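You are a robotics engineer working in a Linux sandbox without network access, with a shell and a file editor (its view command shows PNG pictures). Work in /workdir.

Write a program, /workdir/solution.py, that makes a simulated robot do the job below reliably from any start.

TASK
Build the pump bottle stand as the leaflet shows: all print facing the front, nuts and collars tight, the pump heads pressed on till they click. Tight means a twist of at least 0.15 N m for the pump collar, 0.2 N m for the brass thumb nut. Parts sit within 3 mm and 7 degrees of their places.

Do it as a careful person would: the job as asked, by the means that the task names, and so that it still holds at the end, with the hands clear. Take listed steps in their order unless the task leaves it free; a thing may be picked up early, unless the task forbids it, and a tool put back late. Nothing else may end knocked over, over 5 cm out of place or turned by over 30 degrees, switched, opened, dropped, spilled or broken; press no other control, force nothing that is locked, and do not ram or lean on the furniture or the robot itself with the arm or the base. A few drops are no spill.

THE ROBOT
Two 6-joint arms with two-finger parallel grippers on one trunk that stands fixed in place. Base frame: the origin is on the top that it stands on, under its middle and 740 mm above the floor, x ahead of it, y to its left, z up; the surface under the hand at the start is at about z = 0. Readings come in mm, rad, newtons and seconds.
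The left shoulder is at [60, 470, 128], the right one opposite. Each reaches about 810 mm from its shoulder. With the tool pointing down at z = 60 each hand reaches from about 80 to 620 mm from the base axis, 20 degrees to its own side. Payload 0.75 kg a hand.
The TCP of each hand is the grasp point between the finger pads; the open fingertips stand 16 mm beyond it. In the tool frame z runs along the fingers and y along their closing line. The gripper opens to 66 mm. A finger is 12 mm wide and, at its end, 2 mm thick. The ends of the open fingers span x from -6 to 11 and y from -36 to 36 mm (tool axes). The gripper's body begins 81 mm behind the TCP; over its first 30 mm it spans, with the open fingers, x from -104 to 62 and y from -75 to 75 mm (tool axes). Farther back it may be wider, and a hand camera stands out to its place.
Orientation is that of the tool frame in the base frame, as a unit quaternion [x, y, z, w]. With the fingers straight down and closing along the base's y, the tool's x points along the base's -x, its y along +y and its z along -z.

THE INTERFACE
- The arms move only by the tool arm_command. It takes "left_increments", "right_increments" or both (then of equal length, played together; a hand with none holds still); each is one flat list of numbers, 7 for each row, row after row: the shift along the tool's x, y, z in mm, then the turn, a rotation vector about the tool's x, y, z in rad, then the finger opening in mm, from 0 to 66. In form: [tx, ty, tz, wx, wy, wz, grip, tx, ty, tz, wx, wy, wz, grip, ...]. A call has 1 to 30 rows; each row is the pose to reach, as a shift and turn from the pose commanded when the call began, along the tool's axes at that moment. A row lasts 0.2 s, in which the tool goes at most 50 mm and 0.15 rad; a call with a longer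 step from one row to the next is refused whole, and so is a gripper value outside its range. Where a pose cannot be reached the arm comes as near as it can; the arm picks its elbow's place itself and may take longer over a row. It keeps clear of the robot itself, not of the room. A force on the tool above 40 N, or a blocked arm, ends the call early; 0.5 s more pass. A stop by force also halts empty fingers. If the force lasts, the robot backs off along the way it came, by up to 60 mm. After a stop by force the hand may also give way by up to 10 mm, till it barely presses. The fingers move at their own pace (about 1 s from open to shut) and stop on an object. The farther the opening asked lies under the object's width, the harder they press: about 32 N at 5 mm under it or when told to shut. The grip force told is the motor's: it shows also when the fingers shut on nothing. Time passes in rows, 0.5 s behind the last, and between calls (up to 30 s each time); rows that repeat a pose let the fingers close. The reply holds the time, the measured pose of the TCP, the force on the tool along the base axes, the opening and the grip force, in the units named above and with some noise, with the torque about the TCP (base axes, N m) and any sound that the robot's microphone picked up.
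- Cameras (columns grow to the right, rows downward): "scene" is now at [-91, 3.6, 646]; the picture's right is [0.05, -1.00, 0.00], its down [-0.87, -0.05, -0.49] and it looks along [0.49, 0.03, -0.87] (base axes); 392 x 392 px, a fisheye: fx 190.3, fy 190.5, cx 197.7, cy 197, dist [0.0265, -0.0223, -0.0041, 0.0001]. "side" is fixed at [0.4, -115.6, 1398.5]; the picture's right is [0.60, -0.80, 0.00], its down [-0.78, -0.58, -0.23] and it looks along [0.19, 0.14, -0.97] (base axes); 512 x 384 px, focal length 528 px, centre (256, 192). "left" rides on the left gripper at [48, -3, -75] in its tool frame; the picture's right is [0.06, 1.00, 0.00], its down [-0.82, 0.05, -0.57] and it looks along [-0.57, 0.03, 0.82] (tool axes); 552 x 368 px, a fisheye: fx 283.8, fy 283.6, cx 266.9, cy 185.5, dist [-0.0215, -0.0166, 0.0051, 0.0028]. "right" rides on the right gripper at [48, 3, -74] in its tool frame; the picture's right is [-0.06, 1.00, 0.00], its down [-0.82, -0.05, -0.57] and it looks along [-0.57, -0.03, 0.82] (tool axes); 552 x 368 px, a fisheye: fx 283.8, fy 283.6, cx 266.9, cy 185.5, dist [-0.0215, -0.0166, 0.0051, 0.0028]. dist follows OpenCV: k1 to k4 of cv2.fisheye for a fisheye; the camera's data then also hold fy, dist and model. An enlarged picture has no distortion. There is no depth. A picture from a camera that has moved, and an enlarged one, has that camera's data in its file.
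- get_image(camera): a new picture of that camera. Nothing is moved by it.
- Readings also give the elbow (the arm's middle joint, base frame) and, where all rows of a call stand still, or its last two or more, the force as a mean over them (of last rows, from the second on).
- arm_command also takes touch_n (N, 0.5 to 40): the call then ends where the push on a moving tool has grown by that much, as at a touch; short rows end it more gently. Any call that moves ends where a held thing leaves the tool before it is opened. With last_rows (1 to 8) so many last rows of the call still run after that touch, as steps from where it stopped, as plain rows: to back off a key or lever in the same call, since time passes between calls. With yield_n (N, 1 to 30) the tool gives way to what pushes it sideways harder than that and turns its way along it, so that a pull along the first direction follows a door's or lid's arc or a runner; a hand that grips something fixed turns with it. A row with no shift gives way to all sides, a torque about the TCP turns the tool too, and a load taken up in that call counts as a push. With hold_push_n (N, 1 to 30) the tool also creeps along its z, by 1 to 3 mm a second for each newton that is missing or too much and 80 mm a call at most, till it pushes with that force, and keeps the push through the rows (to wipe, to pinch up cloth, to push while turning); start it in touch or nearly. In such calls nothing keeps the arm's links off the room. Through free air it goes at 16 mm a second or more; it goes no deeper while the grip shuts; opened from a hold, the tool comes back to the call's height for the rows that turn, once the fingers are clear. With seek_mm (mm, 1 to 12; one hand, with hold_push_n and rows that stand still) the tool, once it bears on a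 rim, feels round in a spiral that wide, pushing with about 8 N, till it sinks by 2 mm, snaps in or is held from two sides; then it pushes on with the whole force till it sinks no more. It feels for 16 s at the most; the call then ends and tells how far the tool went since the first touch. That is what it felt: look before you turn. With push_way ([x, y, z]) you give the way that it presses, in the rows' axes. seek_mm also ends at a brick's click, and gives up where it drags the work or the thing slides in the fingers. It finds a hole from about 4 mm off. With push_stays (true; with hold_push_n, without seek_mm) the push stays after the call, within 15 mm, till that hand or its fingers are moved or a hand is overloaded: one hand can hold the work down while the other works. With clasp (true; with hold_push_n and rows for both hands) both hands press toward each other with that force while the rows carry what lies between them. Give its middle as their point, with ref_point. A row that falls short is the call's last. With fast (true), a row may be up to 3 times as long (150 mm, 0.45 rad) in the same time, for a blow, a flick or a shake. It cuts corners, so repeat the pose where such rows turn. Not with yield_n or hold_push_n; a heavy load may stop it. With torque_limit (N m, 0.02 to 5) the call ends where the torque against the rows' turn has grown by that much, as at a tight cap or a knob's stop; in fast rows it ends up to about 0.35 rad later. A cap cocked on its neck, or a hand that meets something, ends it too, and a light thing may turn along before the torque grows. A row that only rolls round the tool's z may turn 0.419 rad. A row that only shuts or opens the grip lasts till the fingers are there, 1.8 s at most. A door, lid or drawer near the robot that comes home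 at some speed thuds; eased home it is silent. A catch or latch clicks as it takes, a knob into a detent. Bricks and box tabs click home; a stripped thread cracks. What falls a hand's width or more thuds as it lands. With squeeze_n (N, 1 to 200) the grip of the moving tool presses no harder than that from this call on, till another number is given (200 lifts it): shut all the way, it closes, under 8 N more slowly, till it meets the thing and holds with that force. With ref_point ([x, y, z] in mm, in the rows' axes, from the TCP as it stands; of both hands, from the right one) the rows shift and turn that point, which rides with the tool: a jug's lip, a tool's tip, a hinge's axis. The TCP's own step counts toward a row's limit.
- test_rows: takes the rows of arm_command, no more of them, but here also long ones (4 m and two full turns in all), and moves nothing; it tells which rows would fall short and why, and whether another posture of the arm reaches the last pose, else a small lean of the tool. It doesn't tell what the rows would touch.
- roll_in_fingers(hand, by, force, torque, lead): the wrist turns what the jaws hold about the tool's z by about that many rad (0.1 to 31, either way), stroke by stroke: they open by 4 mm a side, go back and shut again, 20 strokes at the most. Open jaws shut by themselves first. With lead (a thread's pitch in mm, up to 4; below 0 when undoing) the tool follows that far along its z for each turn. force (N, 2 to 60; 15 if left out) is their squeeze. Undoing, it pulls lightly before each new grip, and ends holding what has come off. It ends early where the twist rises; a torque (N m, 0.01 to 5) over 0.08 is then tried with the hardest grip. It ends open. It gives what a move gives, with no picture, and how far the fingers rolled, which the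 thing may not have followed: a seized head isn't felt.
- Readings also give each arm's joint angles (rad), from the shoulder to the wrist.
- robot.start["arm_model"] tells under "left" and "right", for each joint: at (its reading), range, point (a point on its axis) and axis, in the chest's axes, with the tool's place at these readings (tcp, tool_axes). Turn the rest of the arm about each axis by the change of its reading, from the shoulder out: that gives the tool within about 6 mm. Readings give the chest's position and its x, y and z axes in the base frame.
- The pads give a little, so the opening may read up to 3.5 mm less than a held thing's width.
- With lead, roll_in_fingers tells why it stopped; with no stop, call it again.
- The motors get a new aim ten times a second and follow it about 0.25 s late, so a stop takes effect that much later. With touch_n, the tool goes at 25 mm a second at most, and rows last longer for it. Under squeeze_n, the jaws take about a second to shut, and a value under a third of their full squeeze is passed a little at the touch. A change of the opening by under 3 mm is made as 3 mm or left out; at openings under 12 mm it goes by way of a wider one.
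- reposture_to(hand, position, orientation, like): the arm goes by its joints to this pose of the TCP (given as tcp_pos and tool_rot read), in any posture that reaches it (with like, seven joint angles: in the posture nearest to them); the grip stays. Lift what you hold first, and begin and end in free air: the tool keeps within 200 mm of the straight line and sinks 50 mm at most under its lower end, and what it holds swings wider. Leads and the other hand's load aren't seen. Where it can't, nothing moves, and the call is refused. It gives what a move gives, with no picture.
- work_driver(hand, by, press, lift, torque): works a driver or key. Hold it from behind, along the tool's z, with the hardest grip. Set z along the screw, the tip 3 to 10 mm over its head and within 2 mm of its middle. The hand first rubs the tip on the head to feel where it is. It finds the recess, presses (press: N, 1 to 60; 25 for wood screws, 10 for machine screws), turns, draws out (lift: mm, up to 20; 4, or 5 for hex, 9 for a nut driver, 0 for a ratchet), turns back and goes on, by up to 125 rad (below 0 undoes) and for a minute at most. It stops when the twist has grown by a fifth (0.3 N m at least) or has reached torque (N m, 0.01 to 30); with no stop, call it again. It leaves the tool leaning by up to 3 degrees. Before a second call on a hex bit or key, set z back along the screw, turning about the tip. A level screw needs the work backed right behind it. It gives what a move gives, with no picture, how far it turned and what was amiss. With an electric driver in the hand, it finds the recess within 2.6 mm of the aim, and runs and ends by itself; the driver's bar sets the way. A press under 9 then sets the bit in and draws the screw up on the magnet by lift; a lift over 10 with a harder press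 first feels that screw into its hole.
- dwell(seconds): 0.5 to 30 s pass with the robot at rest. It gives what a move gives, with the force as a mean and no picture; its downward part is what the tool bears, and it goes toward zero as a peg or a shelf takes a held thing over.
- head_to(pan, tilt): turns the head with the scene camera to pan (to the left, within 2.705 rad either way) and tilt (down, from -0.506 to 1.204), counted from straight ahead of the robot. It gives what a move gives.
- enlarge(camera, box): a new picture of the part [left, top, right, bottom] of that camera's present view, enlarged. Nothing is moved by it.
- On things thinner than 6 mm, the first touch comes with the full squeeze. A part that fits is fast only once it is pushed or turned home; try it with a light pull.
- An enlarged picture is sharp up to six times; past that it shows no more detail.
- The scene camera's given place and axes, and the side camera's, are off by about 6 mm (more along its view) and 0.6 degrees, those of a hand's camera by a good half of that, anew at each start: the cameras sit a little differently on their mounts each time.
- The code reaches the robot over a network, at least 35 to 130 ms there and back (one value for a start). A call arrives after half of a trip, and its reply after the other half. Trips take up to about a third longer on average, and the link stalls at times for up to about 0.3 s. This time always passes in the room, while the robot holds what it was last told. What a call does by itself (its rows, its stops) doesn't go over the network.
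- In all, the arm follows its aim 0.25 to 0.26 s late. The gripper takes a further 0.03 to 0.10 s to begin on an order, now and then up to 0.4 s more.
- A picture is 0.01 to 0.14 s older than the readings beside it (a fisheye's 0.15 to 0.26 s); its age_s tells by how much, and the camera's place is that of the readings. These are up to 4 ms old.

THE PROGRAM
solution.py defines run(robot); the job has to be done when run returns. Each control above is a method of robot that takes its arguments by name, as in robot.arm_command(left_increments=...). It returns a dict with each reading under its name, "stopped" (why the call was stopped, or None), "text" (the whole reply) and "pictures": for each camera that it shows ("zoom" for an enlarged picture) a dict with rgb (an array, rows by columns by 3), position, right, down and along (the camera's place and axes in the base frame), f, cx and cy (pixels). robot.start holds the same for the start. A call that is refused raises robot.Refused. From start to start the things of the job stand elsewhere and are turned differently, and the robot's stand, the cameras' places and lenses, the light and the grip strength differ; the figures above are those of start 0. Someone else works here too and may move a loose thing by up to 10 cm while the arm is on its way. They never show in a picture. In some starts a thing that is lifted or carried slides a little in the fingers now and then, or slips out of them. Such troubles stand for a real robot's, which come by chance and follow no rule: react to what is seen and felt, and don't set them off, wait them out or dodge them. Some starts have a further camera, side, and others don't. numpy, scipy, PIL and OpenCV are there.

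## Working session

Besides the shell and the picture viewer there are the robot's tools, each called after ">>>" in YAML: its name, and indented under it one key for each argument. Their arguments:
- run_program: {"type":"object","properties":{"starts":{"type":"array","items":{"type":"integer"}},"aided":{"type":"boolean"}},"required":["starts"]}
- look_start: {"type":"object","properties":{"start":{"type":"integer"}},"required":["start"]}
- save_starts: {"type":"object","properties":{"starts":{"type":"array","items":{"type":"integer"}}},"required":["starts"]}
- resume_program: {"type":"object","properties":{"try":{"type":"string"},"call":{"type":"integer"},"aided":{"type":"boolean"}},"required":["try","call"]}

Start 0 reads:
time_s: 0.0
left_tcp_pos: [379.0, 177.5, 216.3]
left_tool_rot: [0.0, 1.0, 0.004, -0.004]
left_wrist_force: [0.7, -0.7, -0.2]
left_wrist_torque: [0.02, 0.01, 0.02]
left_grip_width: 65.9
left_grip_force: 0.1
left_joint angles: [0.742, 0.264, 0.0, 1.262, 0.0, 1.63, 0.74]
left_elbow: [160.1, 377.9, 402.0]
right_tcp_pos: [337.5, -106.8, 215.1]
right_tool_rot: [0.001, 1.0, -0.005, -0.003]
right_wrist_force: [0.1, 0.1, -0.2]
right_wrist_torque: [0.02, 0.01, 0.01]
right_grip_width: 65.9
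right_grip_force: 0.0
right_joint angles: [0.92, 0.356, 0.0, 1.126, -0.002, 1.672, 0.92]
right_elbow: [157.0, -342.1, 388.0]
chest position: [-0.0, -0.1, 127.9]
chest axes: [[1.0, 0.0, 0.0], [0.0, 1.0, 0.0], [0.0, 0.0, 1.0]]
head pan, tilt: [0.052, 1.054]
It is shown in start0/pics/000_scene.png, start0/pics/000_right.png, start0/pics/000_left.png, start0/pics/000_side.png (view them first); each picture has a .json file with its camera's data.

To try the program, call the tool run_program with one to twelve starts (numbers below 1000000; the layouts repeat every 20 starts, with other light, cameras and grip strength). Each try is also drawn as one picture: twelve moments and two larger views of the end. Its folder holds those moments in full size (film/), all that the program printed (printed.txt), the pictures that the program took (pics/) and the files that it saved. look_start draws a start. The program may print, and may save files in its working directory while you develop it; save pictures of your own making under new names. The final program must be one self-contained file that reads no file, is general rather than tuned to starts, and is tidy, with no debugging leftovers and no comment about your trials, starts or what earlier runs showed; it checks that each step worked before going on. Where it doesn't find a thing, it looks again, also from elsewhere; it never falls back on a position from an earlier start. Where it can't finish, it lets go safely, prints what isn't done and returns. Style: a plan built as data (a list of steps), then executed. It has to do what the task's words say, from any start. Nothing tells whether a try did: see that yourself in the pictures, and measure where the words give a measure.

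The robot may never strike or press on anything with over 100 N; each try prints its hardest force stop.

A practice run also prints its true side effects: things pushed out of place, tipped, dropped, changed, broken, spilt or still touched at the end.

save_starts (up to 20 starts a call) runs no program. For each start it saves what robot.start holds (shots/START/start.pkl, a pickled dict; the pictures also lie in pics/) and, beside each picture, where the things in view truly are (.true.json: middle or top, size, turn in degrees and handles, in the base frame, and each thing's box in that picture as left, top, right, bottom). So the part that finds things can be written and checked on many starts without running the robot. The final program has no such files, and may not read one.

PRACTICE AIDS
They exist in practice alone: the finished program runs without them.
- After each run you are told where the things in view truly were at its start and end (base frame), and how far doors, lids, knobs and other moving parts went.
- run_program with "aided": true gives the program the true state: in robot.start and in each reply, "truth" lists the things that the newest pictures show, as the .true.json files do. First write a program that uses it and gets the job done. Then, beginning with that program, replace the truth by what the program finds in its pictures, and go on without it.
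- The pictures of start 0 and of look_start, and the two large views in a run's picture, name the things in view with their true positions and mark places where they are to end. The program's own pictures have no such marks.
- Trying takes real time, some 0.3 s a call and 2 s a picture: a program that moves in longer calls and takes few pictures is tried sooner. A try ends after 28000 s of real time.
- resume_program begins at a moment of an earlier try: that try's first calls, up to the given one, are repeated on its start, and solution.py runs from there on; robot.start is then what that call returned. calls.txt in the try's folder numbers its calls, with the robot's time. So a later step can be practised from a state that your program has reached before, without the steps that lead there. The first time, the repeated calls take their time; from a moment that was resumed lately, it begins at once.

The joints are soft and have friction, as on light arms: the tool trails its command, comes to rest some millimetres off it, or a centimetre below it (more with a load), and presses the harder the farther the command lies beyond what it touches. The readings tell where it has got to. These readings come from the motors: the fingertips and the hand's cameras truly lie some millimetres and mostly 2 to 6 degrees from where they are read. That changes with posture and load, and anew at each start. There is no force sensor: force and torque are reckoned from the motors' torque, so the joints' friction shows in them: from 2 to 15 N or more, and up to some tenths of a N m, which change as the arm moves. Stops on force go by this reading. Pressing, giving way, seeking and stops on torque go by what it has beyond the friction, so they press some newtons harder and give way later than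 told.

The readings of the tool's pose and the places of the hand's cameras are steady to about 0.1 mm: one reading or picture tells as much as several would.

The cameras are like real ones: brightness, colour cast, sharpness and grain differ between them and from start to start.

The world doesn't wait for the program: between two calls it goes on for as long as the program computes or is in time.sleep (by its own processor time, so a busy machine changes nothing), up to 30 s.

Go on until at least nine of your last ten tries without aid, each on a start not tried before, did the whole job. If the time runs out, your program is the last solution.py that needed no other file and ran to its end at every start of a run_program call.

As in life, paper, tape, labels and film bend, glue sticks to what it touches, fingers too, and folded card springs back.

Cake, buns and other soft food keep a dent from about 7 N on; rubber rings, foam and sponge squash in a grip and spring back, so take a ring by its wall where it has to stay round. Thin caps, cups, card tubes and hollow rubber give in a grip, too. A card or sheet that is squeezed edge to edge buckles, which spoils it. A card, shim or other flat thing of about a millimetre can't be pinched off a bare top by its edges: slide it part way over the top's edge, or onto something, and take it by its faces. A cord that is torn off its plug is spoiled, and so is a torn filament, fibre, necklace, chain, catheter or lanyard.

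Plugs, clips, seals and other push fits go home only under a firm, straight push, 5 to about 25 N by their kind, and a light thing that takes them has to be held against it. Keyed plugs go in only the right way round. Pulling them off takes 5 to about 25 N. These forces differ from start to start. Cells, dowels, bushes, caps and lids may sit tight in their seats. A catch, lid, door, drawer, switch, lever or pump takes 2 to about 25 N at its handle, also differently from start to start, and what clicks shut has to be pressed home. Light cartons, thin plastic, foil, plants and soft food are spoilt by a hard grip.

```bash
cd /workdir; ls -laR . | head -60; nproc; free -g; python3 -c "import cv2, scipy, numpy; print(cv2.__version__, scipy.__version__, numpy.__version__)"; pip list 2>/dev/null
```

```text
.:
total 16
drwxr-xr-x  4 agent agent 4096 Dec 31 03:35 .
drwxr-xr-x 22 root  root  4096 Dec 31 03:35 ..
drwxr-xr-x  2 agent agent 4096 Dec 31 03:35 pics
drwxr-xr-x  3 agent agent 4096 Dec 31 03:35 start0

./pics:
total 8
drwxr-xr-x 2 agent agent 4096 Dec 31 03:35 .
drwxr-xr-x 4 agent agent 4096 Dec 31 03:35 ..

./start0:
total 12
drwxr-xr-x 3 agent agent 4096 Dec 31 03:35 .
drwxr-xr-x 4 agent agent 4096 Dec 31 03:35 ..
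drwxr-xr-x 2 agent agent 4096 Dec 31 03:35 pics

./start0/pics:
total 1140
drwxr-xr-x 2 agent agent   4096 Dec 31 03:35 .
drwxr-xr-x 3 agent agent   4096 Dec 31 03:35 ..
-rw-r--r-- 1 agent agent    268 Jan  1  1970 000_left.json
-rw-r--r-- 1 agent agent 260513 Jan  1  1970 000_left.png
-rw-r--r-- 1 agent agent    274 Jan  1  1970 000_right.json
-rw-r--r-- 1 agent agent 319911 Jan  1  1970 000_right.png
-rw-r--r-- 1 agent agent    270 Jan  1  1970 000_scene.json
-rw-r--r-- 1 agent agent 208589 Jan  1  1970 000_scene.png
-rw-r--r-- 1 agent agent    195 Jan  1  1970 000_side.json
-rw-r--r-- 1 agent agent 346522 Jan  1  1970 000_side.png
2
               total        used        free      shared  buff/cache   available
Mem:               3           0           3           0           0           3
Swap:              0           0           0
4.12.0 1.16.1 2.3.5
```

View /workdir/start0/pics/000_scene.png

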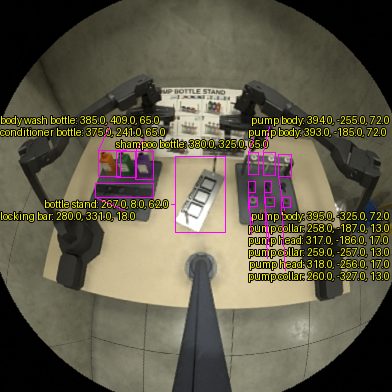

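View /workdir/start0/pics/000_right.png

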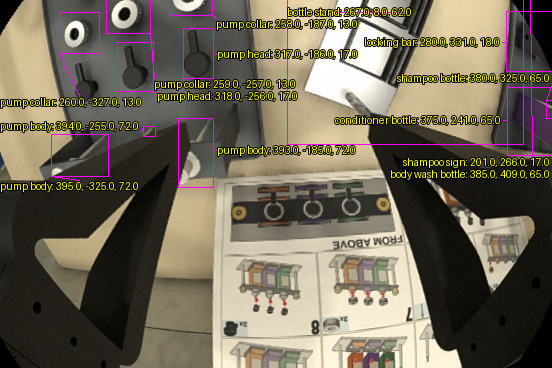

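View /workdir/start0/pics/000_left.png

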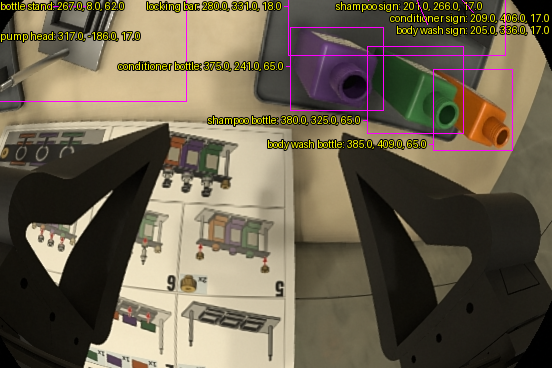

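View /workdir/start0/pics/000_side.png

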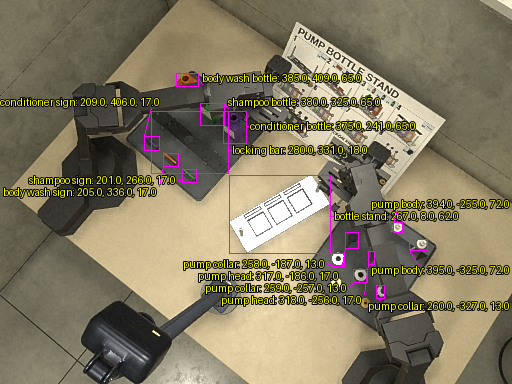

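>>> save_starts:
  starts: [0,1,2,3,4,5,6,7,8,9,10,11,12,13,14,15,16,17,18,19]

```text
shots/0: start.pkl, pics/000_scene.true.json, pics/000_right.true.json, pics/000_left.true.json, pics/000_side.true.json
shots/1: start.pkl, pics/000_scene.true.json, pics/000_right.true.json, pics/000_left.true.json, pics/000_side.true.json
shots/2: start.pkl, pics/000_scene.true.json, pics/000_right.true.json, pics/000_left.true.json, pics/000_side.true.json
shots/3: start.pkl, pics/000_scene.true.json, pics/000_right.true.json, pics/000_left.true.json, pics/000_side.true.json
shots/4: start.pkl, pics/000_scene.true.json, pics/000_right.true.json, pics/000_left.true.json, pics/000_side.true.json
shots/5: start.pkl, pics/000_scene.true.json, pics/000_right.true.json, pics/000_left.true.json, pics/000_side.true.json
shots/6: start.pkl, pics/000_scene.true.json, pics/000_right.true.json, pics/000_left.true.json, pics/000_side.true.json
shots/7: start.pkl, pics/000_scene.true.json, pics/000_right.true.json, pics/000_left.true.json, pics/000_side.true.json
shots/8: start.pkl, pics/000_scene.true.json, pics/000_right.true.json, pics/000_left.true.json, pics/000_side.true.json
shots/9: start.pkl, pics/000_scene.true.json, pics/000_right.true.json, pics/000_left.true.json, pics/000_side.true.json
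shots/10: start.pkl, pics/000_scene.true.json, pics/000_right.true.json, pics/000_left.true.json, pics/000_side.true.json
shots/11: start.pkl, pics/000_scene.true.json, pics/000_right.true.json, pics/000_left.true.json, pics/000_side.true.json
shots/12: start.pkl, pics/000_scene.true.json, pics/000_right.true.json, pics/000_left.true.json, pics/000_side.true.json
shots/13: start.pkl, pics/000_scene.true.json, pics/000_right.true.json, pics/000_left.true.json, pics/000_side.true.json
shots/14: start.pkl, pics/000_scene.true.json, pics/000_right.true.json, pics/000_left.true.json, pics/000_side.true.json
shots/15: start.pkl, pics/000_scene.true.json, pics/000_right.true.json, pics/000_left.true.json, pics/000_side.true.json
shots/16: start.pkl, pics/000_scene.true.json, pics/000_right.true.json, pics/000_left.true.json, pics/000_side.true.json
shots/17: start.pkl, pics/000_scene.true.json, pics/000_right.true.json, pics/000_left.true.json, pics/000_side.true.json
shots/18: start.pkl, pics/000_scene.true.json, pics/000_right.true.json, pics/000_left.true.json, pics/000_side.true.json
shots/19: start.pkl, pics/000_scene.true.json, pics/000_right.true.json, pics/000_left.true.json, pics/000_side.true.json
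```

```bash
cd /workdir; cat start0/pics/*.json
```

```text
{"position": [332.6, 174.1, 291.5], "right": [-0.059, 0.9982, 0.0091], "down": [0.8219, 0.0433, 0.568], "along": [0.5666, 0.041, -0.823], "f": 283.8, "cx": 266.9, "cy": 185.5, "fy": 283.6, "dist": [-0.0215, -0.0166, 0.0051, 0.0028], "model": "fisheye", "age_s": 0.208}{"position": [289.9, -102.1, 290.8], "right": [0.0612, 0.9981, -0.0104], "down": [0.8198, -0.0443, 0.571], "along": [0.5695, -0.0435, -0.8209], "f": 283.8, "cx": 266.9, "cy": 185.5, "fy": 283.6, "dist": [-0.0215, -0.0166, 0.0051, 0.0028], "model": "fisheye", "age_s": 0.223}{"position": [-91.0, 3.6, 646.0], "right": [0.0525, -0.9986, 0.0], "down": [-0.8681, -0.0456, -0.4942], "along": [0.4936, 0.0259, -0.8693], "f": 190.3, "cx": 197.7, "cy": 197.0, "fy": 190.5, "dist": [0.0265, -0.0223, -0.0041, 0.0001], "model": "fisheye", "age_s": 0.226}{"position": [0.4, -115.6, 1398.5], "right": [0.5999, -0.8001, 0.0], "down": [-0.7778, -0.5833, -0.2341], "along": [0.1873, 0.1405, -0.9722], "f": 527.5, "cx": 256.0, "cy": 192.0, "age_s": 0.056}
```

```bash
cd /workdir; ls shots/0 shots/0/pics; cat shots/0/pics/000_scene.true.json; echo; cat shots/0/pics/000_side.true.json; python3 -c "
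import pickle
s=pickle.load(open('shots/0/start.pkl','rb'))
for k,v in s.items():
    if k=='pictures':
        for c,p in v.items(): print(c,{a:(b if a!='rgb' else b.shape) for a,b in p.items()})
    else: print(k,v)
"
```

```text
shots/0:
pics
start.pkl

shots/0/pics:
000_left.json
000_left.png
000_left.true.json
000_right.json
000_right.png
000_right.true.json
000_scene.json
000_scene.png
000_scene.true.json
000_side.json
000_side.png
000_side.true.json
{"time_s": 0.0, "things": [{"name": "bottle stand", "centre": [267.0, 8.0, 62.0], "size": [260.0, 96.0, 124.0], "yaw": 158.0, "tilt": 0, "foot_top_z": [0.0, 124.0], "box": [175, 156, 225, 232]}, {"name": "shampoo bottle", "centre": [380.0, 325.0, 65.0], "size": [44.0, 44.0, 122.0], "yaw": -93.0, "tilt": 0, "foot_top_z": [4.0, 126.0], "box": [116, 151, 136, 177]}, {"name": "shampoo sign", "centre": [201.0, 266.0, 17.0], "size": [46.0, 4.0, 26.0], "yaw": -93.0, "tilt": 0, "foot_top_z": [4.0, 30.0]}, {"name": "pump body", "centre": [393.0, -185.0, 72.0], "size": [24.0, 24.0, 132.0], "yaw": -89.0, "tilt": 0, "foot_top_z": [6.0, 138.0], "box": [248, 152, 258, 174]}, {"name": "conditioner bottle", "centre": [375.0, 241.0, 65.0], "size": [44.0, 44.0, 122.0], "yaw": -93.0, "tilt": 0, "foot_top_z": [4.0, 126.0], "box": [135, 151, 153, 179]}, {"name": "conditioner sign", "centre": [209.0, 406.0, 17.0], "size": [46.0, 4.0, 26.0], "yaw": -93.0, "tilt": 0, "foot_top_z": [4.0, 30.0]}, {"name": "pump body", "centre": [394.0, -255.0, 72.0], "size": [24.0, 24.0, 132.0], "yaw": -89.0, "tilt": 0, "foot_top_z": [6.0, 138.0], "box": [263, 152, 275, 175]}, {"name": "body wash bottle", "centre": [385.0, 409.0, 65.0], "size": [44.0, 44.0, 122.0], "yaw": -93.0, "tilt": 0, "foot_top_z": [4.0, 126.0], "box": [98, 150, 120, 176]}, {"name": "body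 wash sign", "centre": [205.0, 336.0, 17.0], "size": [46.0, 4.0, 26.0], "yaw": -93.0, "tilt": 0, "foot_top_z": [4.0, 30.0]}, {"name": "pump body", "centre": [395.0, -325.0, 72.0], "size": [24.0, 24.0, 132.0], "yaw": -89.0, "tilt": 0, "foot_top_z": [6.0, 138.0], "box": [278, 154, 291, 176]}, {"name": "locking bar", "centre": [280.0, 331.0, 18.0], "size": [256.0, 38.0, 5.0], "yaw": -93.0, "tilt": 0, "foot_top_z": [15.0, 20.0], "box": [95, 183, 153, 197]}, {"name": "pump collar", "centre": [258.0, -187.0, 13.0], "size": [32.0, 32.0, 17.0], "yaw": -89.0, "tilt": 0, "foot_top_z": [4.0, 21.0], "box": [248, 197, 257, 206]}, {"name": "pump head", "centre": [317.0, -186.0, 17.0], "size": [25.0, 46.0, 25.0], "yaw": -89.0, "tilt": 0, "foot_top_z": [4.0, 29.0], "box": [248, 181, 255, 192]}, {"name": "pump collar", "centre": [259.0, -257.0, 13.0], "size": [32.0, 32.0, 17.0], "yaw": -89.0, "tilt": 0, "foot_top_z": [4.0, 21.0], "box": [265, 197, 274, 206]}, {"name": "pump head", "centre": [318.0, -256.0, 17.0], "size": [25.0, 46.0, 25.0], "yaw": -89.0, "tilt": 0, "foot_top_z": [4.0, 29.0], "box": [264, 181, 271, 192]}, {"name": "pump collar", "centre": [260.0, -327.0, 13.0], "size": [32.0, 32.0, 17.0], "yaw": -89.0, "tilt": 0, "foot_top_z": [4.0, 21.0], "box": [281, 197, 290, 207]}]}
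{"time_s": 0.0, "things": [{"name": "bottle stand", "centre": [267.0, 8.0, 62.0], "size": [260.0, 96.0, 124.0], "yaw": 158.0, "tilt": 0, "foot_top_z": [0.0, 124.0], "box": [229, 175, 330, 253]}, {"name": "shampoo bottle", "centre": [380.0, 325.0, 65.0], "size": [44.0, 44.0, 122.0], "yaw": -93.0, "tilt": 0, "foot_top_z": [4.0, 126.0], "box": [200, 103, 224, 125]}, {"name": "shampoo sign", "centre": [201.0, 266.0, 17.0], "size": [46.0, 4.0, 26.0], "yaw": -93.0, "tilt": 0, "foot_top_z": [4.0, 30.0], "box": [182, 169, 196, 182]}, {"name": "pump body", "centre": [393.0, -185.0, 72.0], "size": [24.0, 24.0, 132.0], "yaw": -89.0, "tilt": 0, "foot_top_z": [6.0, 138.0]}, {"name": "conditioner bottle", "centre": [375.0, 241.0, 65.0], "size": [44.0, 44.0, 122.0], "yaw": -93.0, "tilt": 0, "foot_top_z": [4.0, 126.0], "box": [223, 111, 246, 143]}, {"name": "conditioner sign", "centre": [209.0, 406.0, 17.0], "size": [46.0, 4.0, 26.0], "yaw": -93.0, "tilt": 0, "foot_top_z": [4.0, 30.0], "box": [144, 136, 159, 150]}, {"name": "pump body", "centre": [394.0, -255.0, 72.0], "size": [24.0, 24.0, 132.0], "yaw": -89.0, "tilt": 0, "foot_top_z": [6.0, 138.0], "box": [393, 222, 402, 232]}, {"name": "body wash bottle", "centre": [385.0, 409.0, 65.0], "size": [44.0, 44.0, 122.0], "yaw": -93.0, "tilt": 0, "foot_top_z": [4.0, 126.0], "box": [176, 73, 198, 86]}, {"name": "body wash sign", "centre": [205.0, 336.0, 17.0], "size": [46.0, 4.0, 26.0], "yaw": -93.0, "tilt": 0, "foot_top_z": [4.0, 30.0], "box": [163, 153, 178, 166]}, {"name": "pump body", "centre": [395.0, -325.0, 72.0], "size": [24.0, 24.0, 132.0], "yaw": -89.0, "tilt": 0, "foot_top_z": [6.0, 138.0], "box": [409, 239, 427, 250]}, {"name": "locking bar", "centre": [280.0, 331.0, 18.0], "size": [256.0, 38.0, 5.0], "yaw": -93.0, "tilt": 0, "foot_top_z":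 [15.0, 20.0], "box": [151, 111, 228, 173]}, {"name": "pump collar", "centre": [258.0, -187.0, 13.0], "size": [32.0, 32.0, 17.0], "yaw": -89.0, "tilt": 0, "foot_top_z": [4.0, 21.0], "box": [331, 253, 344, 266]}, {"name": "pump head", "centre": [317.0, -186.0, 17.0], "size": [25.0, 46.0, 25.0], "yaw": -89.0, "tilt": 0, "foot_top_z": [4.0, 29.0], "box": [345, 232, 358, 248]}, {"name": "pump collar", "centre": [259.0, -257.0, 13.0], "size": [32.0, 32.0, 17.0], "yaw": -89.0, "tilt": 0, "foot_top_z": [4.0, 21.0], "box": [353, 269, 367, 282]}, {"name": "pump head", "centre": [318.0, -256.0, 17.0], "size": [25.0, 46.0, 25.0], "yaw": -89.0, "tilt": 0, "foot_top_z": [4.0, 29.0], "box": [368, 251, 374, 264]}, {"name": "pump collar", "centre": [260.0, -327.0, 13.0], "size": [32.0, 32.0, 17.0], "yaw": -89.0, "tilt": 0, "foot_top_z": [4.0, 21.0], "box": [376, 285, 384, 298]}]}stopped None
text time_s: 0.0
left_tcp_pos: [379.0, 177.5, 216.3]
left_tool_rot: [0.0, 1.0, 0.004, -0.004]
left_wrist_force: [0.7, -0.7, -0.2]
left_wrist_torque: [0.02, 0.01, 0.02]
left_grip_width: 65.9
left_grip_force: 0.1
left_joint angles: [0.742, 0.264, 0.0, 1.262, 0.0, 1.63, 0.74]
left_elbow: [160.1, 377.9, 402.0]
right_tcp_pos: [337.5, -106.8, 215.1]
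right_tool_rot: [0.001, 1.0, -0.005, -0.003]
right_wrist_force: [0.1, 0.1, -0.2]
right_wrist_torque: [0.02, 0.01, 0.01]
right_grip_width: 65.9
right_grip_force: 0.0
right_joint angles: [0.92, 0.356, 0.0, 1.126, -0.002, 1.672, 0.92]
right_elbow: [157.0, -342.1, 388.0]
chest position: [-0.0, -0.1, 127.9]
chest axes: [[1.0, 0.0, 0.0], [0.0, 1.0, 0.0], [0.0, 0.0, 1.0]]
head pan, tilt: [0.052, 1.054]
time_s 0.0
left_tcp_pos [379.0, 177.5, 216.3]
left_tool_rot [0.0, 1.0, 0.004, -0.004]
left_wrist_force [0.7, -0.7, -0.2]
left_wrist_torque [0.02, 0.01, 0.02]
left_grip_width 65.9
left_grip_force 0.1
left_joint angles [0.742, 0.264, 0.0, 1.262, 0.0, 1.63, 0.74]
left_elbow [160.1, 377.9, 402.0]
right_tcp_pos [337.5, -106.8, 215.1]
right_tool_rot [0.001, 1.0, -0.005, -0.003]
right_wrist_force [0.1, 0.1, -0.2]
right_wrist_torque [0.02, 0.01, 0.01]
right_grip_width 65.9
right_grip_force 0.0
right_joint angles [0.92, 0.356, 0.0, 1.126, -0.002, 1.672, 0.92]
right_elbow [157.0, -342.1, 388.0]
chest position [-0.0, -0.1, 127.9]
chest axes [[1.0, 0.0, 0.0], [0.0, 1.0, 0.0], [0.0, 0.0, 1.0]]
head pan, tilt [0.052, 1.054]
scene {'position': array([-91. ,   3.6, 646. ]), 'right': array([ 0.0525, -0.9986,  0.    ]), 'down': array([-0.8681, -0.0456, -0.4942]), 'along': array([ 0.4936,  0.0259, -0.8693]), 'f': 190.3, 'cx': 197.7, 'cy': 197.0, 'fy': 190.5, 'dist': array([ 0.0265, -0.0223, -0.0041,  0.0001]), 'model': 'fisheye', 'age_s': 0.226, 'rgb': (392, 392, 3)}
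right {'position': array([ 289.9, -102.1,  290.8]), 'right': array([ 0.0612,  0.9981, -0.0104]), 'down': array([ 0.8198, -0.0443,  0.571 ]), 'along': array([ 0.5695, -0.0435, -0.8209]), 'f': 283.8, 'cx': 266.9, 'cy': 185.5, 'fy': 283.6, 'dist': array([-0.0215, -0.0166,  0.0051,  0.0028]), 'model': 'fisheye', 'age_s': 0.223, 'rgb': (368, 552, 3)}
left {'position': array([332.6, 174.1, 291.5]), 'right': array([-0.059 ,  0.9982,  0.0091]), 'down': array([0.8219, 0.0433, 0.568 ]), 'along': array([ 0.5666,  0.041 , -0.823 ]), 'f': 283.8, 'cx': 266.9, 'cy': 185.5, 'fy': 283.6, 'dist': array([-0.0215, -0.0166,  0.0051,  0.0028]), 'model': 'fisheye', 'age_s': 0.208, 'rgb': (368, 552, 3)}
side {'position': array([ 4.0000e-01, -1.1560e+02,  1.3985e+03]), 'right': array([ 0.5999, -0.8001,  0.    ]), 'down': array([-0.7778, -0.5833, -0.2341]), 'along': array([ 0.1873,  0.1405, -0.9722]), 'f': 527.5, 'cx': 256.0, 'cy': 192.0, 'age_s': 0.056, 'rgb': (384, 512, 3)}
arm_model {'left': {'at': [0.74211, 0.26372, 0.00017, 1.26117, 0.00052, 1.62979, 0.74089], 'range': [[-3.05433, 3.05433], [-1.81514, 1.22173], [0.0, 0.0], [0.03491, 3.10669], [-3.05433, 3.05433], [-1.8326, 2.19911], [-3.05433, 3.05433]], 'point': [[60.0, 470.0, -48.0], [60.0, 470.0, 0.0], [60.0, 470.0, 0.0], [160.0, 378.3, 274.1], [307.3, 243.3, 283.3], [380.9, 175.7, 287.9], [379.9, 176.6, 183.2]], 'axis': [[0.0, 0.0, -1.0], [0.6758, 0.737, 0.0], [0.0, 0.0, 0.0], [0.6758, 0.737, 0.0], [-0.7363, 0.6751, -0.0459], [0.6759, 0.737, -0.0006], [0.01, -0.0084, 0.9999]], 'slides': [False, False, False, False, False, False, False], 'tcp': [379.0, 177.4, 88.2], 'tool_axes': [[-1.0, 0.0004, 0.0092], [0.0005, 1.0, 0.0084], [-0.0092, 0.0084, -0.9999]]}, 'right': {'at': [0.91909, 0.35692, 0.0, 1.12504, -0.00087, 1.67185, 0.91909], 'range':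 [[-3.05433, 3.05433], [-1.81514, 1.22173], [0.0, 0.0], [0.03491, 3.10669], [-3.05433, 3.05433], [-1.8326, 2.19911], [-3.05433, 3.05433]], 'point': [[60.0, -470.0, -48.0], [60.0, -470.0, 0.0], [60.0, -470.0, 0.0], [157.4, -342.3, 260.3], [278.3, -184.0, 278.1], [338.7, -104.8, 287.0], [338.0, -105.8, 182.2]], 'axis': [[0.0, 0.0, 1.0], [-0.795, 0.6066, 0.0], [0.0, 0.0, 0.0], [-0.795, 0.6066, 0.0], [0.6042, 0.7919, 0.0888], [-0.795, 0.6067, -0.0009], [-0.0066, -0.0102, -0.9999]], 'slides': [False, False, False, False, False, False, False], 'tcp': [337.4, -106.8, 87.2], 'tool_axes': [[-1.0, 0.001, 0.0058], [0.001, 0.9999, -0.0102], [-0.0058, -0.0102, -0.9999]]}}
```

```bash
cd /workdir; python3 - <<'E'
import cv2,numpy as np
ims=[cv2.imread(f'shots/{i}/pics/000_scene.png') for i in range(20)]
rows=[np.hstack([im[60:300,40:360] for im in ims[r*4:r*4+4]]) for r in range(5)]
cv2.imwrite('pics/all_scene.png',np.vstack(rows))
E
which gcc g++ cc; python3 --version; python3 -c "import matplotlib" ; python3 -c "import mujoco"; python3 -c "import torch"; python3 -c "import sklearn"; python3 -c "import numba"
```

```text
Python 3.13.15which: no gcc in (/usr/local/sbin:/usr/local/bin:/usr/sbin:/usr/bin:/sbin:/bin)
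which: no g++ in (/usr/local/sbin:/usr/local/bin:/usr/sbin:/usr/bin:/sbin:/bin)
which: no cc in (/usr/local/sbin:/usr/local/bin:/usr/sbin:/usr/bin:/sbin:/bin)
Traceback (most recent call last):
  File "<string>", line 1, in <module>
    import matplotlib
ModuleNotFoundError: No module named 'matplotlib'
Traceback (most recent call last):
  File "<string>", line 1, in <module>
    import torch
ModuleNotFoundError: No module named 'torch'
Traceback (most recent call last):
  File "<string>", line 1, in <module>
    import sklearn
ModuleNotFoundError: No module named 'sklearn'
Traceback (most recent call last):
  File "<string>", line 1, in <module>
    import numba
ModuleNotFoundError: No module named 'numba'
```

View /workdir/pics/all_scene.png

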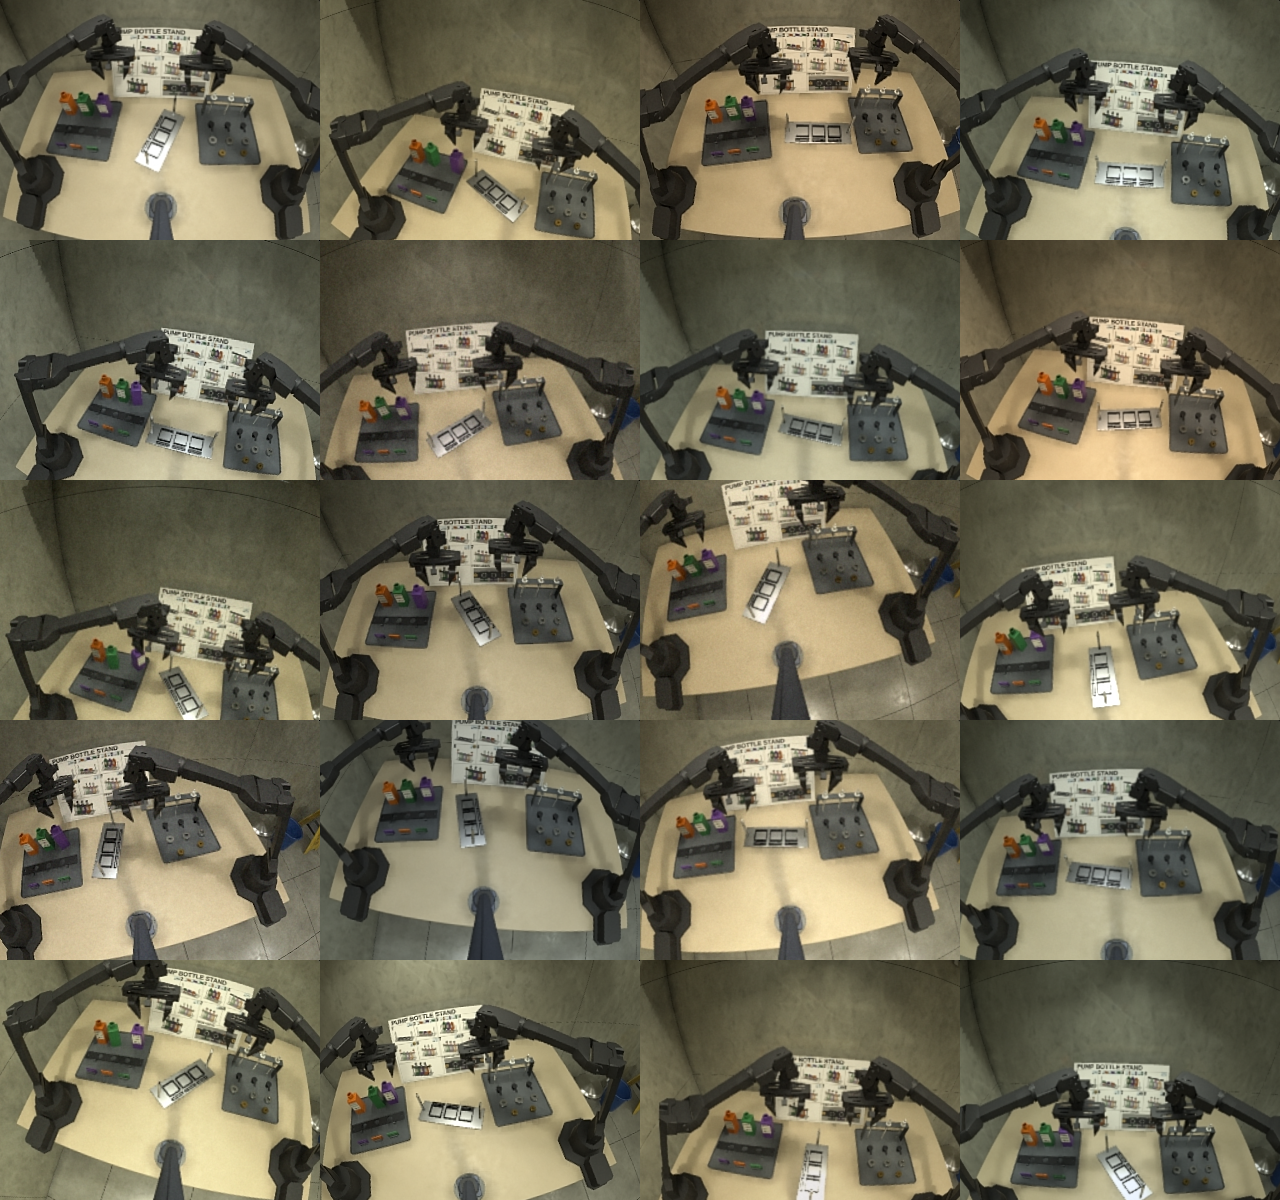

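```bash
cd /workdir; python3 - <<'E'
import json,glob,pickle
for i in range(20):
    seen={}
    for f in glob.glob(f'shots/{i}/pics/*.true.json'):
        for t in json.load(open(f))['things']:
            seen[(t['name'],tuple(t['centre']))]=t
    s=pickle.load(open(f'shots/{i}/start.pkl','rb'))
    print('---',i,list(s['pictures']),s['head pan, tilt'],s['left_tcp_pos'],s['right_tcp_pos'], s['chest position'])
    print('; '.join(f"{k[0].replace('pump ','').replace('conditioner','cond').replace('shampoo','sh').replace('body wash','bw')} {int(k[1][0])},{int(k[1][1])},{int(k[1][2])} y{int(t['yaw'])}" for k,t in sorted(seen.items()) if i<3 or 'sign' in k[0] or 'bottle' in k[0] or 'bar' in k[0] or 'nut' in k[0]))
    if i==2:
        print({k[0]:t['size'] for k,t in seen.items()})
E
```

```text
--- 0 ['scene', 'right', 'left', 'side'] [0.052, 1.054] [379.0, 177.5, 216.3] [337.5, -106.8, 215.1] [-0.0, -0.1, 127.9]
bw bottle 385,409,65 y-93; bw sign 205,336,17 y-93; bottle stand 267,8,62 y158; cond bottle 375,241,65 y-93; cond sign 209,406,17 y-93; locking bar 280,331,18 y-93; body 393,-185,72 y-89; body 394,-255,72 y-89; body 395,-325,72 y-89; collar 258,-187,13 y-89; collar 259,-257,13 y-89; collar 260,-327,13 y-89; head 317,-186,17 y-89; head 318,-256,17 y-89; sh bottle 380,325,65 y-93; sh sign 201,266,17 y-93
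--- 1 ['scene', 'right', 'left', 'side'] [0.3, 0.742] [363.1, 209.1, 215.7] [341.9, -90.5, 214.0] [0.0, -0.0, 128.0]
bw bottle 393,462,65 y-90; bw sign 218,379,17 y-90; bottle stand 326,76,62 y-119; cond bottle 396,267,65 y171; cond sign 218,449,17 y-90; locking bar 293,379,18 y-90; body 440,-290,72 y-90; body 440,-220,72 y-90; body 440,-150,72 y-90; collar 305,-290,13 y-90; collar 305,-220,13 y-90; collar 305,-150,13 y-90; head 364,-220,17 y-90; head 364,-150,17 y-90; sh bottle 400,385,65 y72; sh sign 217,309,17 y-90
--- 2 ['scene', 'right', 'left', 'side'] [-0.019, 1.04] [345.7, 77.7, 213.4] [349.3, -230.9, 251.0] [-0.1, 0.3, 128.0]
bw bottle 386,328,65 y-83; bw sign 223,223,17 y-83; bottle stand 307,-96,62 y-93; cond bottle 389,177,65 y-83; cond sign 214,292,17 y-83; locking bar 297,232,18 y-83; body 440,-440,72 y-90; body 440,-370,72 y-90; body 440,-300,72 y-90; collar 305,-440,13 y-90; collar 305,-370,13 y-90; collar 305,-300,13 y-90; head 364,-370,17 y-90; head 364,-300,17 y-90; sh bottle 396,245,65 y-83; sh sign 232,153,17 y-83
{'bottle stand': [260.0, 96.0, 124.0], 'shampoo bottle': [44.0, 44.0, 122.0], 'shampoo sign': [46.0, 4.0, 26.0], 'pump body': [24.0, 24.0, 132.0], 'conditioner bottle': [44.0, 44.0, 122.0], 'conditioner sign': [46.0, 4.0, 26.0], 'body wash bottle': [44.0, 44.0, 122.0], 'body wash sign': [46.0, 4.0, 26.0], 'locking bar': [256.0, 38.0, 5.0], 'pump collar': [32.0, 32.0, 17.0], 'pump head': [25.0, 46.0, 25.0]}
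--- 3 ['scene', 'right', 'left', 'side'] [0.148, 0.892] [372.7, 190.8, 216.0] [339.1, -102.4, 214.4] [-0.1, 0.1, 127.6]
bw bottle 385,414,65 y-91; bw sign 208,333,17 y-91; bottle stand 258,15,62 y-86; cond bottle 382,246,65 y-91; cond sign 209,403,17 y-91; locking bar 283,332,18 y-91; sh bottle 383,330,65 y-91; sh sign 207,263,17 y-91
--- 4 ['scene', 'right', 'left', 'side'] [0.276, 0.75] [327.9, 135.0, 215.4] [322.9, -144.6, 214.9] [-0.1, 0.2, 127.9]
bw bottle 425,409,65 y-90; bw sign 250,325,17 y-90; bottle stand 288,33,62 y-91; cond bottle 426,261,65 y22; cond sign 250,395,17 y-90; locking bar 325,325,18 y-90; sh bottle 425,325,65 y-90; sh sign 250,255,17 y-90
--- 5 ['scene', 'right', 'left', 'side'] [-0.134, 0.782] [368.6, 198.6, 215.5] [334.4, -117.7, 214.7] [0.0, -0.0, 128.1]
bw bottle 393,413,65 y-88; bw sign 220,323,17 y-88; bottle stand 297,18,62 y-61; cond bottle 398,245,65 y-88; cond sign 218,393,17 y-88; locking bar 295,326,18 y-88; sh bottle 408,341,65 y-71; sh sign 223,253,17 y-88
--- 6 ['scene', 'right', 'left', 'side'] [0.113, 0.737] [363.3, 208.1, 215.6] [319.6, -153.3, 215.1] [0.1, -0.1, 128.0]
bw bottle 415,411,65 y-91; bw sign 238,329,17 y-91; bottle stand 341,9,62 y-99; cond bottle 412,243,65 y-91; cond sign 239,399,17 y-91; locking bar 313,328,18 y-91; sh bottle 413,327,65 y-91; sh sign 237,260,17 y-91
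--- 7 ['scene', 'right', 'left', 'side'] [0.145, 0.805] [372.9, 190.8, 215.0] [331.5, -124.7, 215.2] [0.0, 0.1, 128.0]
bw bottle 413,409,65 y-93; bw sign 233,335,17 y-93; bottle stand 334,21,62 y-79; cond bottle 403,241,65 y-93; cond sign 237,405,17 y-93; locking bar 308,331,18 y-93; sh bottle 408,325,65 y-93; sh sign 229,265,17 y-93
--- 8 ['scene', 'right', 'left', 'side'] [0.265, 0.649] [325.2, 140.7, 216.3] [319.7, -153.6, 216.0] [0.1, 0.0, 128.1]
bw bottle 405,413,65 y-89; bw sign 231,327,17 y-89; bottle stand 331,15,62 y-143; cond bottle 417,225,65 y-33; cond sign 230,397,17 y-89; locking bar 306,328,18 y-89; sh bottle 388,331,65 y111; sh sign 231,257,17 y-89
--- 9 ['scene', 'right', 'left', 'side'] [-0.021, 1.004] [336.5, 110.7, 215.0] [336.4, -110.7, 252.6] [-0.0, -0.2, 127.9]
bw bottle 419,399,65 y-92; bw sign 242,321,17 y-92; bottle stand 341,4,62 y28; cond bottle 403,228,65 y83; cond sign 244,391,17 y-92; locking bar 317,318,18 y-92; sh bottle 417,315,65 y-92; sh sign 240,251,17 y-92
--- 10 ['scene', 'right', 'left', 'side'] [-0.195, 1.201] [402.7, 255.0, 216.3] [322.4, -148.1, 272.4] [0.1, -0.0, 127.8]
bw bottle 433,420,65 y-91; bw sign 257,338,17 y-91; bottle stand 267,33,62 y148; cond bottle 431,252,65 y-91; cond sign 258,408,17 y-91; locking bar 332,337,18 y-91; sh bottle 432,336,65 y-91; sh sign 256,268,17 y-91
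--- 11 ['scene', 'right', 'left', 'side'] [-0.168, 0.801] [328.0, 134.0, 215.6] [329.2, -131.4, 215.9] [-0.2, 0.0, 128.1]
bw bottle 425,409,65 y-90; bw sign 250,325,17 y-90; bottle stand 262,-10,62 y179; cond bottle 425,241,65 y-90; cond sign 250,395,17 y-90; locking bar 325,325,18 y-90; sh bottle 440,342,65 y147; sh sign 250,255,17 y-90
--- 12 ['scene', 'right', 'left', 'side'] [-0.244, 1.058] [376.4, 183.6, 215.2] [280.7, -72.7, 215.6] [0.2, -0.1, 128.1]
bw bottle 405,406,65 y-90; bw sign 230,321,17 y-90; bottle stand 330,61,62 y-17; cond bottle 399,253,65 y-156; cond sign 230,391,17 y-90; locking bar 305,321,18 y-90; sh bottle 405,322,65 y-90; sh sign 231,251,17 y-90
--- 13 ['scene', 'right', 'left', 'side'] [0.11, 1.169] [391.5, 252.8, 216.8] [347.5, -69.3, 215.0] [-0.2, -0.0, 128.0]
bw bottle 405,442,65 y-83; bw sign 242,336,17 y-83; bottle stand 333,86,62 y14; cond bottle 426,275,65 y-83; cond sign 233,405,17 y-83; locking bar 316,346,18 y-83; sh bottle 415,358,65 y-83; sh sign 251,266,17 y-83
--- 14 ['scene', 'right', 'left', 'side'] [-0.152, 1.086] [331.4, 125.0, 214.3] [328.4, -133.4, 259.0] [-0.1, -0.0, 128.0]
bw bottle 425,409,65 y-90; bw sign 250,325,17 y-90; bottle stand 342,13,62 y-99; cond bottle 425,241,65 y-90; cond sign 250,395,17 y-90; locking bar 325,325,18 y-90; sh bottle 425,325,65 y-90; sh sign 250,255,17 y-90
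--- 15 ['scene', 'right', 'left', 'side'] [-0.024, 0.932] [355.0, 221.7, 215.8] [344.8, -81.0, 213.4] [-0.2, -0.2, 127.9]
bw bottle 425,465,65 y-87; bw sign 255,371,17 y-87; bottle stand 310,62,62 y-99; cond bottle 434,297,65 y-87; cond sign 251,441,17 y-87; locking bar 330,375,18 y-87; sh bottle 430,381,65 y-87; sh sign 259,301,17 y-87
--- 16 ['scene', 'right', 'left', 'side'] [0.265, 1.112] [320.1, 152.4, 274.4] [331.4, -126.8, 215.9] [0.2, 0.0, 127.9]
bw bottle 410,410,65 y-87; bw sign 240,316,17 y-87; bottle stand 291,16,62 y-39; cond bottle 420,242,65 y-87; cond sign 236,386,17 y-87; locking bar 315,320,18 y-87; sh bottle 408,347,65 y-152; sh sign 244,246,17 y-87
--- 17 ['scene', 'right', 'left', 'side'] [-0.197, 0.951] [357.2, 218.0, 240.4] [332.5, -121.2, 214.8] [-0.1, -0.1, 128.2]
bw bottle 410,433,65 y-84; bw sign 245,330,17 y-84; bottle stand 304,18,62 y69; cond bottle 428,266,65 y-84; cond sign 237,400,17 y-84; locking bar 320,339,18 y-84; sh bottle 420,328,65 y5; sh sign 253,261,17 y-84
--- 18 ['scene', 'right', 'left', 'side'] [0.108, 0.724] [344.2, 85.0, 236.3] [320.5, -149.8, 247.4] [0.1, -0.1, 128.0]
bw bottle 425,359,65 y-90; bw sign 250,275,17 y-90; bottle stand 261,-18,62 y177; cond bottle 425,191,65 y-90; cond sign 250,345,17 y-90; locking bar 325,275,18 y-90; sh bottle 425,275,65 y-90; sh sign 250,205,17 y-90
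--- 19 ['scene', 'right', 'left', 'side'] [0.065, 0.682] [323.5, 145.1, 215.6] [323.5, -143.3, 216.2] [0.0, -0.1, 128.2]
bw bottle 403,420,65 y-83; bw sign 239,316,17 y-83; bottle stand 292,9,62 y35; cond bottle 422,253,65 y-83; cond sign 231,386,17 y-83; locking bar 313,325,18 y-83; sh bottle 413,336,65 y-83; sh sign 247,247,17 y-83
```

```bash
cd /workdir; cat > solution.py <<'E'
import numpy as np, cv2
from scipy.spatial.transform import Rotation as Rot
def save(n,p): cv2.imwrite(n+'.png',p['rgb'][:,:,::-1])
def run(robot):
    s=robot.start
    print(s.get('truth'))
    # move both hands apart
    L=[];R=[]
    for k in range(1,11):
        L+=[5*k,18*k,-8*k,0,0,0,66]; R+=[5*k,-22*k,-8*k,0,0,0,66]
    r=robot.arm_command(left_increments=L,right_increments=R)
    print(r['text']); print(r.keys(), r['pictures'].keys())
    r=robot.head_to(pan=0,tilt=0.7)
    print(r['text'])
    r=robot.get_image(camera='scene'); print(r['text'])
    p=r['pictures']['scene']; save('scene',p)
    def proj(p,X):
        d=np.array(X)-p['position']; c=np.array([d@p['right'],d@p['down'],d@p['along']])
        th=np.arctan2(np.hypot(c[0],c[1]),c[2]); return p['cx']+p['f']*th*c[0]/np.hypot(c[0],c[1]),p['cy']+p['f']*th*c[1]/np.hypot(c[0],c[1])
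    u,v=proj(p,[520,0,130])
    r=robot.enlarge(camera='scene',box=[int(u-60),int(v-50),int(u+60),int(v+50)]); print(r['text'])
    z=r['pictures']['zoom']; print({k:(v if k!='rgb' else v.shape) for k,v in z.items()}); save('leaf',z)
    for i,(du,dv) in enumerate([(-25,-20),(25,-20),(-25,20),(25,20)]):
        r=robot.enlarge(camera='scene',box=[int(u+du-30),int(v+dv-25),int(u+du+30),int(v+dv+25)])
        z=r['pictures']['zoom']; print({k:(v if k!='rgb' else v.shape) for k,v in z.items()}); save(f'leaf{i}',z)
    for n,X in dict(stand=[270,0,30],lt=[300,330,30],rt=[300,-260,30]).items():
        u,v=proj(p,X)
        r=robot.enlarge(camera='scene',box=[int(u-45),int(v-45),int(u+45),int(v+45)]); save(n,r['pictures']['zoom'])
E
```

```text
(no output)
```

>>> run_program:
  starts: [2]
  aided: true

```text
start 2: the program ran to its end; ended at 5 s after 11 calls; force stops 0; side effects: none; picture: runs/002_start2/film.png
truly, at the start (base frame, mm): bottle stand middle [307.0, -96.0, 62.0], turned -93.0 degrees; shampoo bottle middle [396.0, 245.0, 65.0], turned -83.0 degrees; shampoo sign middle [232.0, 153.0, 17.0], turned -83.0 degrees; pump body middle [440.0, -300.0, 72.0], turned -90.0 degrees; conditioner bottle middle [389.0, 177.0, 65.0], turned -83.0 degrees; conditioner sign middle [214.0, 292.0, 17.0], turned -83.0 degrees; pump body middle [440.0, -370.0, 72.0], turned -90.0 degrees; body wash bottle middle [386.0, 328.0, 65.0], turned -83.0 degrees; body wash sign middle [223.0, 223.0, 17.0], turned -83.0 degrees; pump body middle [440.0, -440.0, 72.0], turned -90.0 degrees; locking bar middle [297.0, 232.0, 18.0], turned -83.0 degrees; pump collar middle [305.0, -300.0, 13.0], turned -90.0 degrees; pump head middle [364.0, -300.0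, 17.0], turned -90.0 degrees; pump collar middle [305.0, -370.0, 13.0], turned -90.0 degrees; pump head middle [364.0, -370.0, 17.0], turned -90.0 degrees; pump collar middle [305.0, -440.0, 13.0], turned -90.0 degrees
truly, at the end (base frame, mm): bottle stand middle [307.0, -96.0, 62.0], turned -93.0 degrees; shampoo bottle middle [396.0, 245.0, 65.0], turned -83.0 degrees; shampoo sign middle [232.0, 153.0, 17.0], turned -83.0 degrees; pump body middle [440.0, -300.0, 72.0], turned -90.0 degrees; conditioner bottle middle [389.0, 177.0, 65.0], turned -83.0 degrees; conditioner sign middle [214.0, 292.0, 17.0], turned -83.0 degrees; pump body middle [440.0, -370.0, 72.0], turned -90.0 degrees; body wash bottle middle [386.0, 328.0, 65.0], turned -83.0 degrees; body wash sign middle [223.0, 223.0, 17.0], turned -83.0 degrees; pump body middle [440.0, -440.0, 72.0], turned -90.0 degrees; locking bar middle [297.0, 232.0, 18.0], turned -83.0 degrees; pump collar middle [305.0, -300.0, 13.0], turned -90.0 degrees; pump head middle [364.0, -300.0, 17.0], turned -90.0 degrees; pump collar middle [305.0, -370.0, 13.0], turned -90.0 degrees; pump head middle [364.0, -370.0, 17.0], turned -90.0 degrees; pump collar middle [305.0, -440.0, 13.0], turned -90.0 degrees
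es', 'left_elbow', 'right_tcp_pos', 'right_tool_rot', 'right_wrist_force', 'right_wrist_torque', 'right_grip_width', 'right_grip_force', 'right_joint angles', 'right_elbow', "left joints allow a turn about the tool's z of", "right joints allow a turn about the tool's z of", 'chest position', 'chest axes', 'head pan, tilt', 'truth', 'pictures']) dict_keys([])
time_s: 4.0
left_tcp_pos: [299.2, 254.6, 293.2]
left_tool_rot: [0.0, 1.0, 0.006, -0.004]
left_wrist_force: [8.5, -9.0, 6.4]
left_wrist_torque: [-0.2, -0.29, 0.05]
left_grip_width: 66.0
left_grip_force: 0.1
left_joint angles: [0.733, -0.094, 0.0, 1.463, -0.003, 1.789, 0.733]
left_elbow: [82.9, 448.9, 431.8]
right_tcp_pos: [302.3, -451.0, 326.5]
right_tool_rot: [0.0, 1.0, -0.003, -0.012]
right_wrist_force: [4.4, 1.5, -5.3]
right_wrist_torque: [-0.03, -0.34, -0.05]
right_grip_width: 66.0
right_grip_force: 0.0
right_joint angles: [0.08, -0.316, 0.0, 1.566, -0.002, 1.916, 0.079]
right_elbow: [22.9, -473.0, 432.0]
chest position: [-0.1, 0.3, 128.0]
chest axes: [[1.0, 0.0, 0.0], [0.0, 1.0, 0.0], [0.0, 0.0, 1.0]]
head pan, tilt: [-0.002, 0.698]
taken
3.07 times; it has an f, cx and cy of its own
{'position': array([-7.050e+01, -2.000e-01,  6.745e+02]), 'right': array([-0.0016, -1.    ,  0.    ]), 'down': array([-0.643 ,  0.001 , -0.7659]), 'along': array([ 0.7659, -0.0012, -0.643 ]), 'f': 584.3, 'cx': 198.4, 'cy': 168.6, 'age_s': 0.221, 'rgb': (392, 392, 3)}
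{'position': array([-7.050e+01, -2.000e-01,  6.745e+02]), 'right': array([-0.0016, -1.    ,  0.    ]), 'down': array([-0.643 ,  0.001 , -0.7659]), 'along': array([ 0.7659, -0.0012, -0.643 ]), 'f': 1198.7, 'cx': 364.5, 'cy': 274.5, 'age_s': 0.251, 'rgb': (392, 392, 3)}
{'position': array([-7.050e+01, -2.000e-01,  6.745e+02]), 'right': array([-0.0016, -1.    ,  0.    ]), 'down': array([-0.643 ,  0.001 , -0.7659]), 'along': array([ 0.7659, -0.0012, -0.643 ]), 'f': 1201.1, 'cx': 36.0, 'cy': 274.7, 'age_s': 0.248, 'rgb': (392, 392, 3)}
{'position': array([-7.050e+01, -2.000e-01,  6.745e+02]), 'right': array([-0.0016, -1.    ,  0.    ]), 'down': array([-0.643 ,  0.001 , -0.7659]), 'along': array([ 0.7659, -0.0012, -0.643 ]), 'f': 1181.7, 'cx': 364.1, 'cy': 13.3, 'age_s': 0.235, 'rgb': (392, 392, 3)}
{'position': array([-7.050e+01, -2.000e-01,  6.745e+02]), 'right': array([-0.0016, -1.    ,  0.    ]), 'down': array([-0.643 ,  0.001 , -0.7659]), 'along': array([ 0.7659, -0.0012, -0.643 ]), 'f': 1184.1, 'cx': 36.3, 'cy': 12.9, 'age_s': 0.232, 'rgb': (392, 392, 3)}
```

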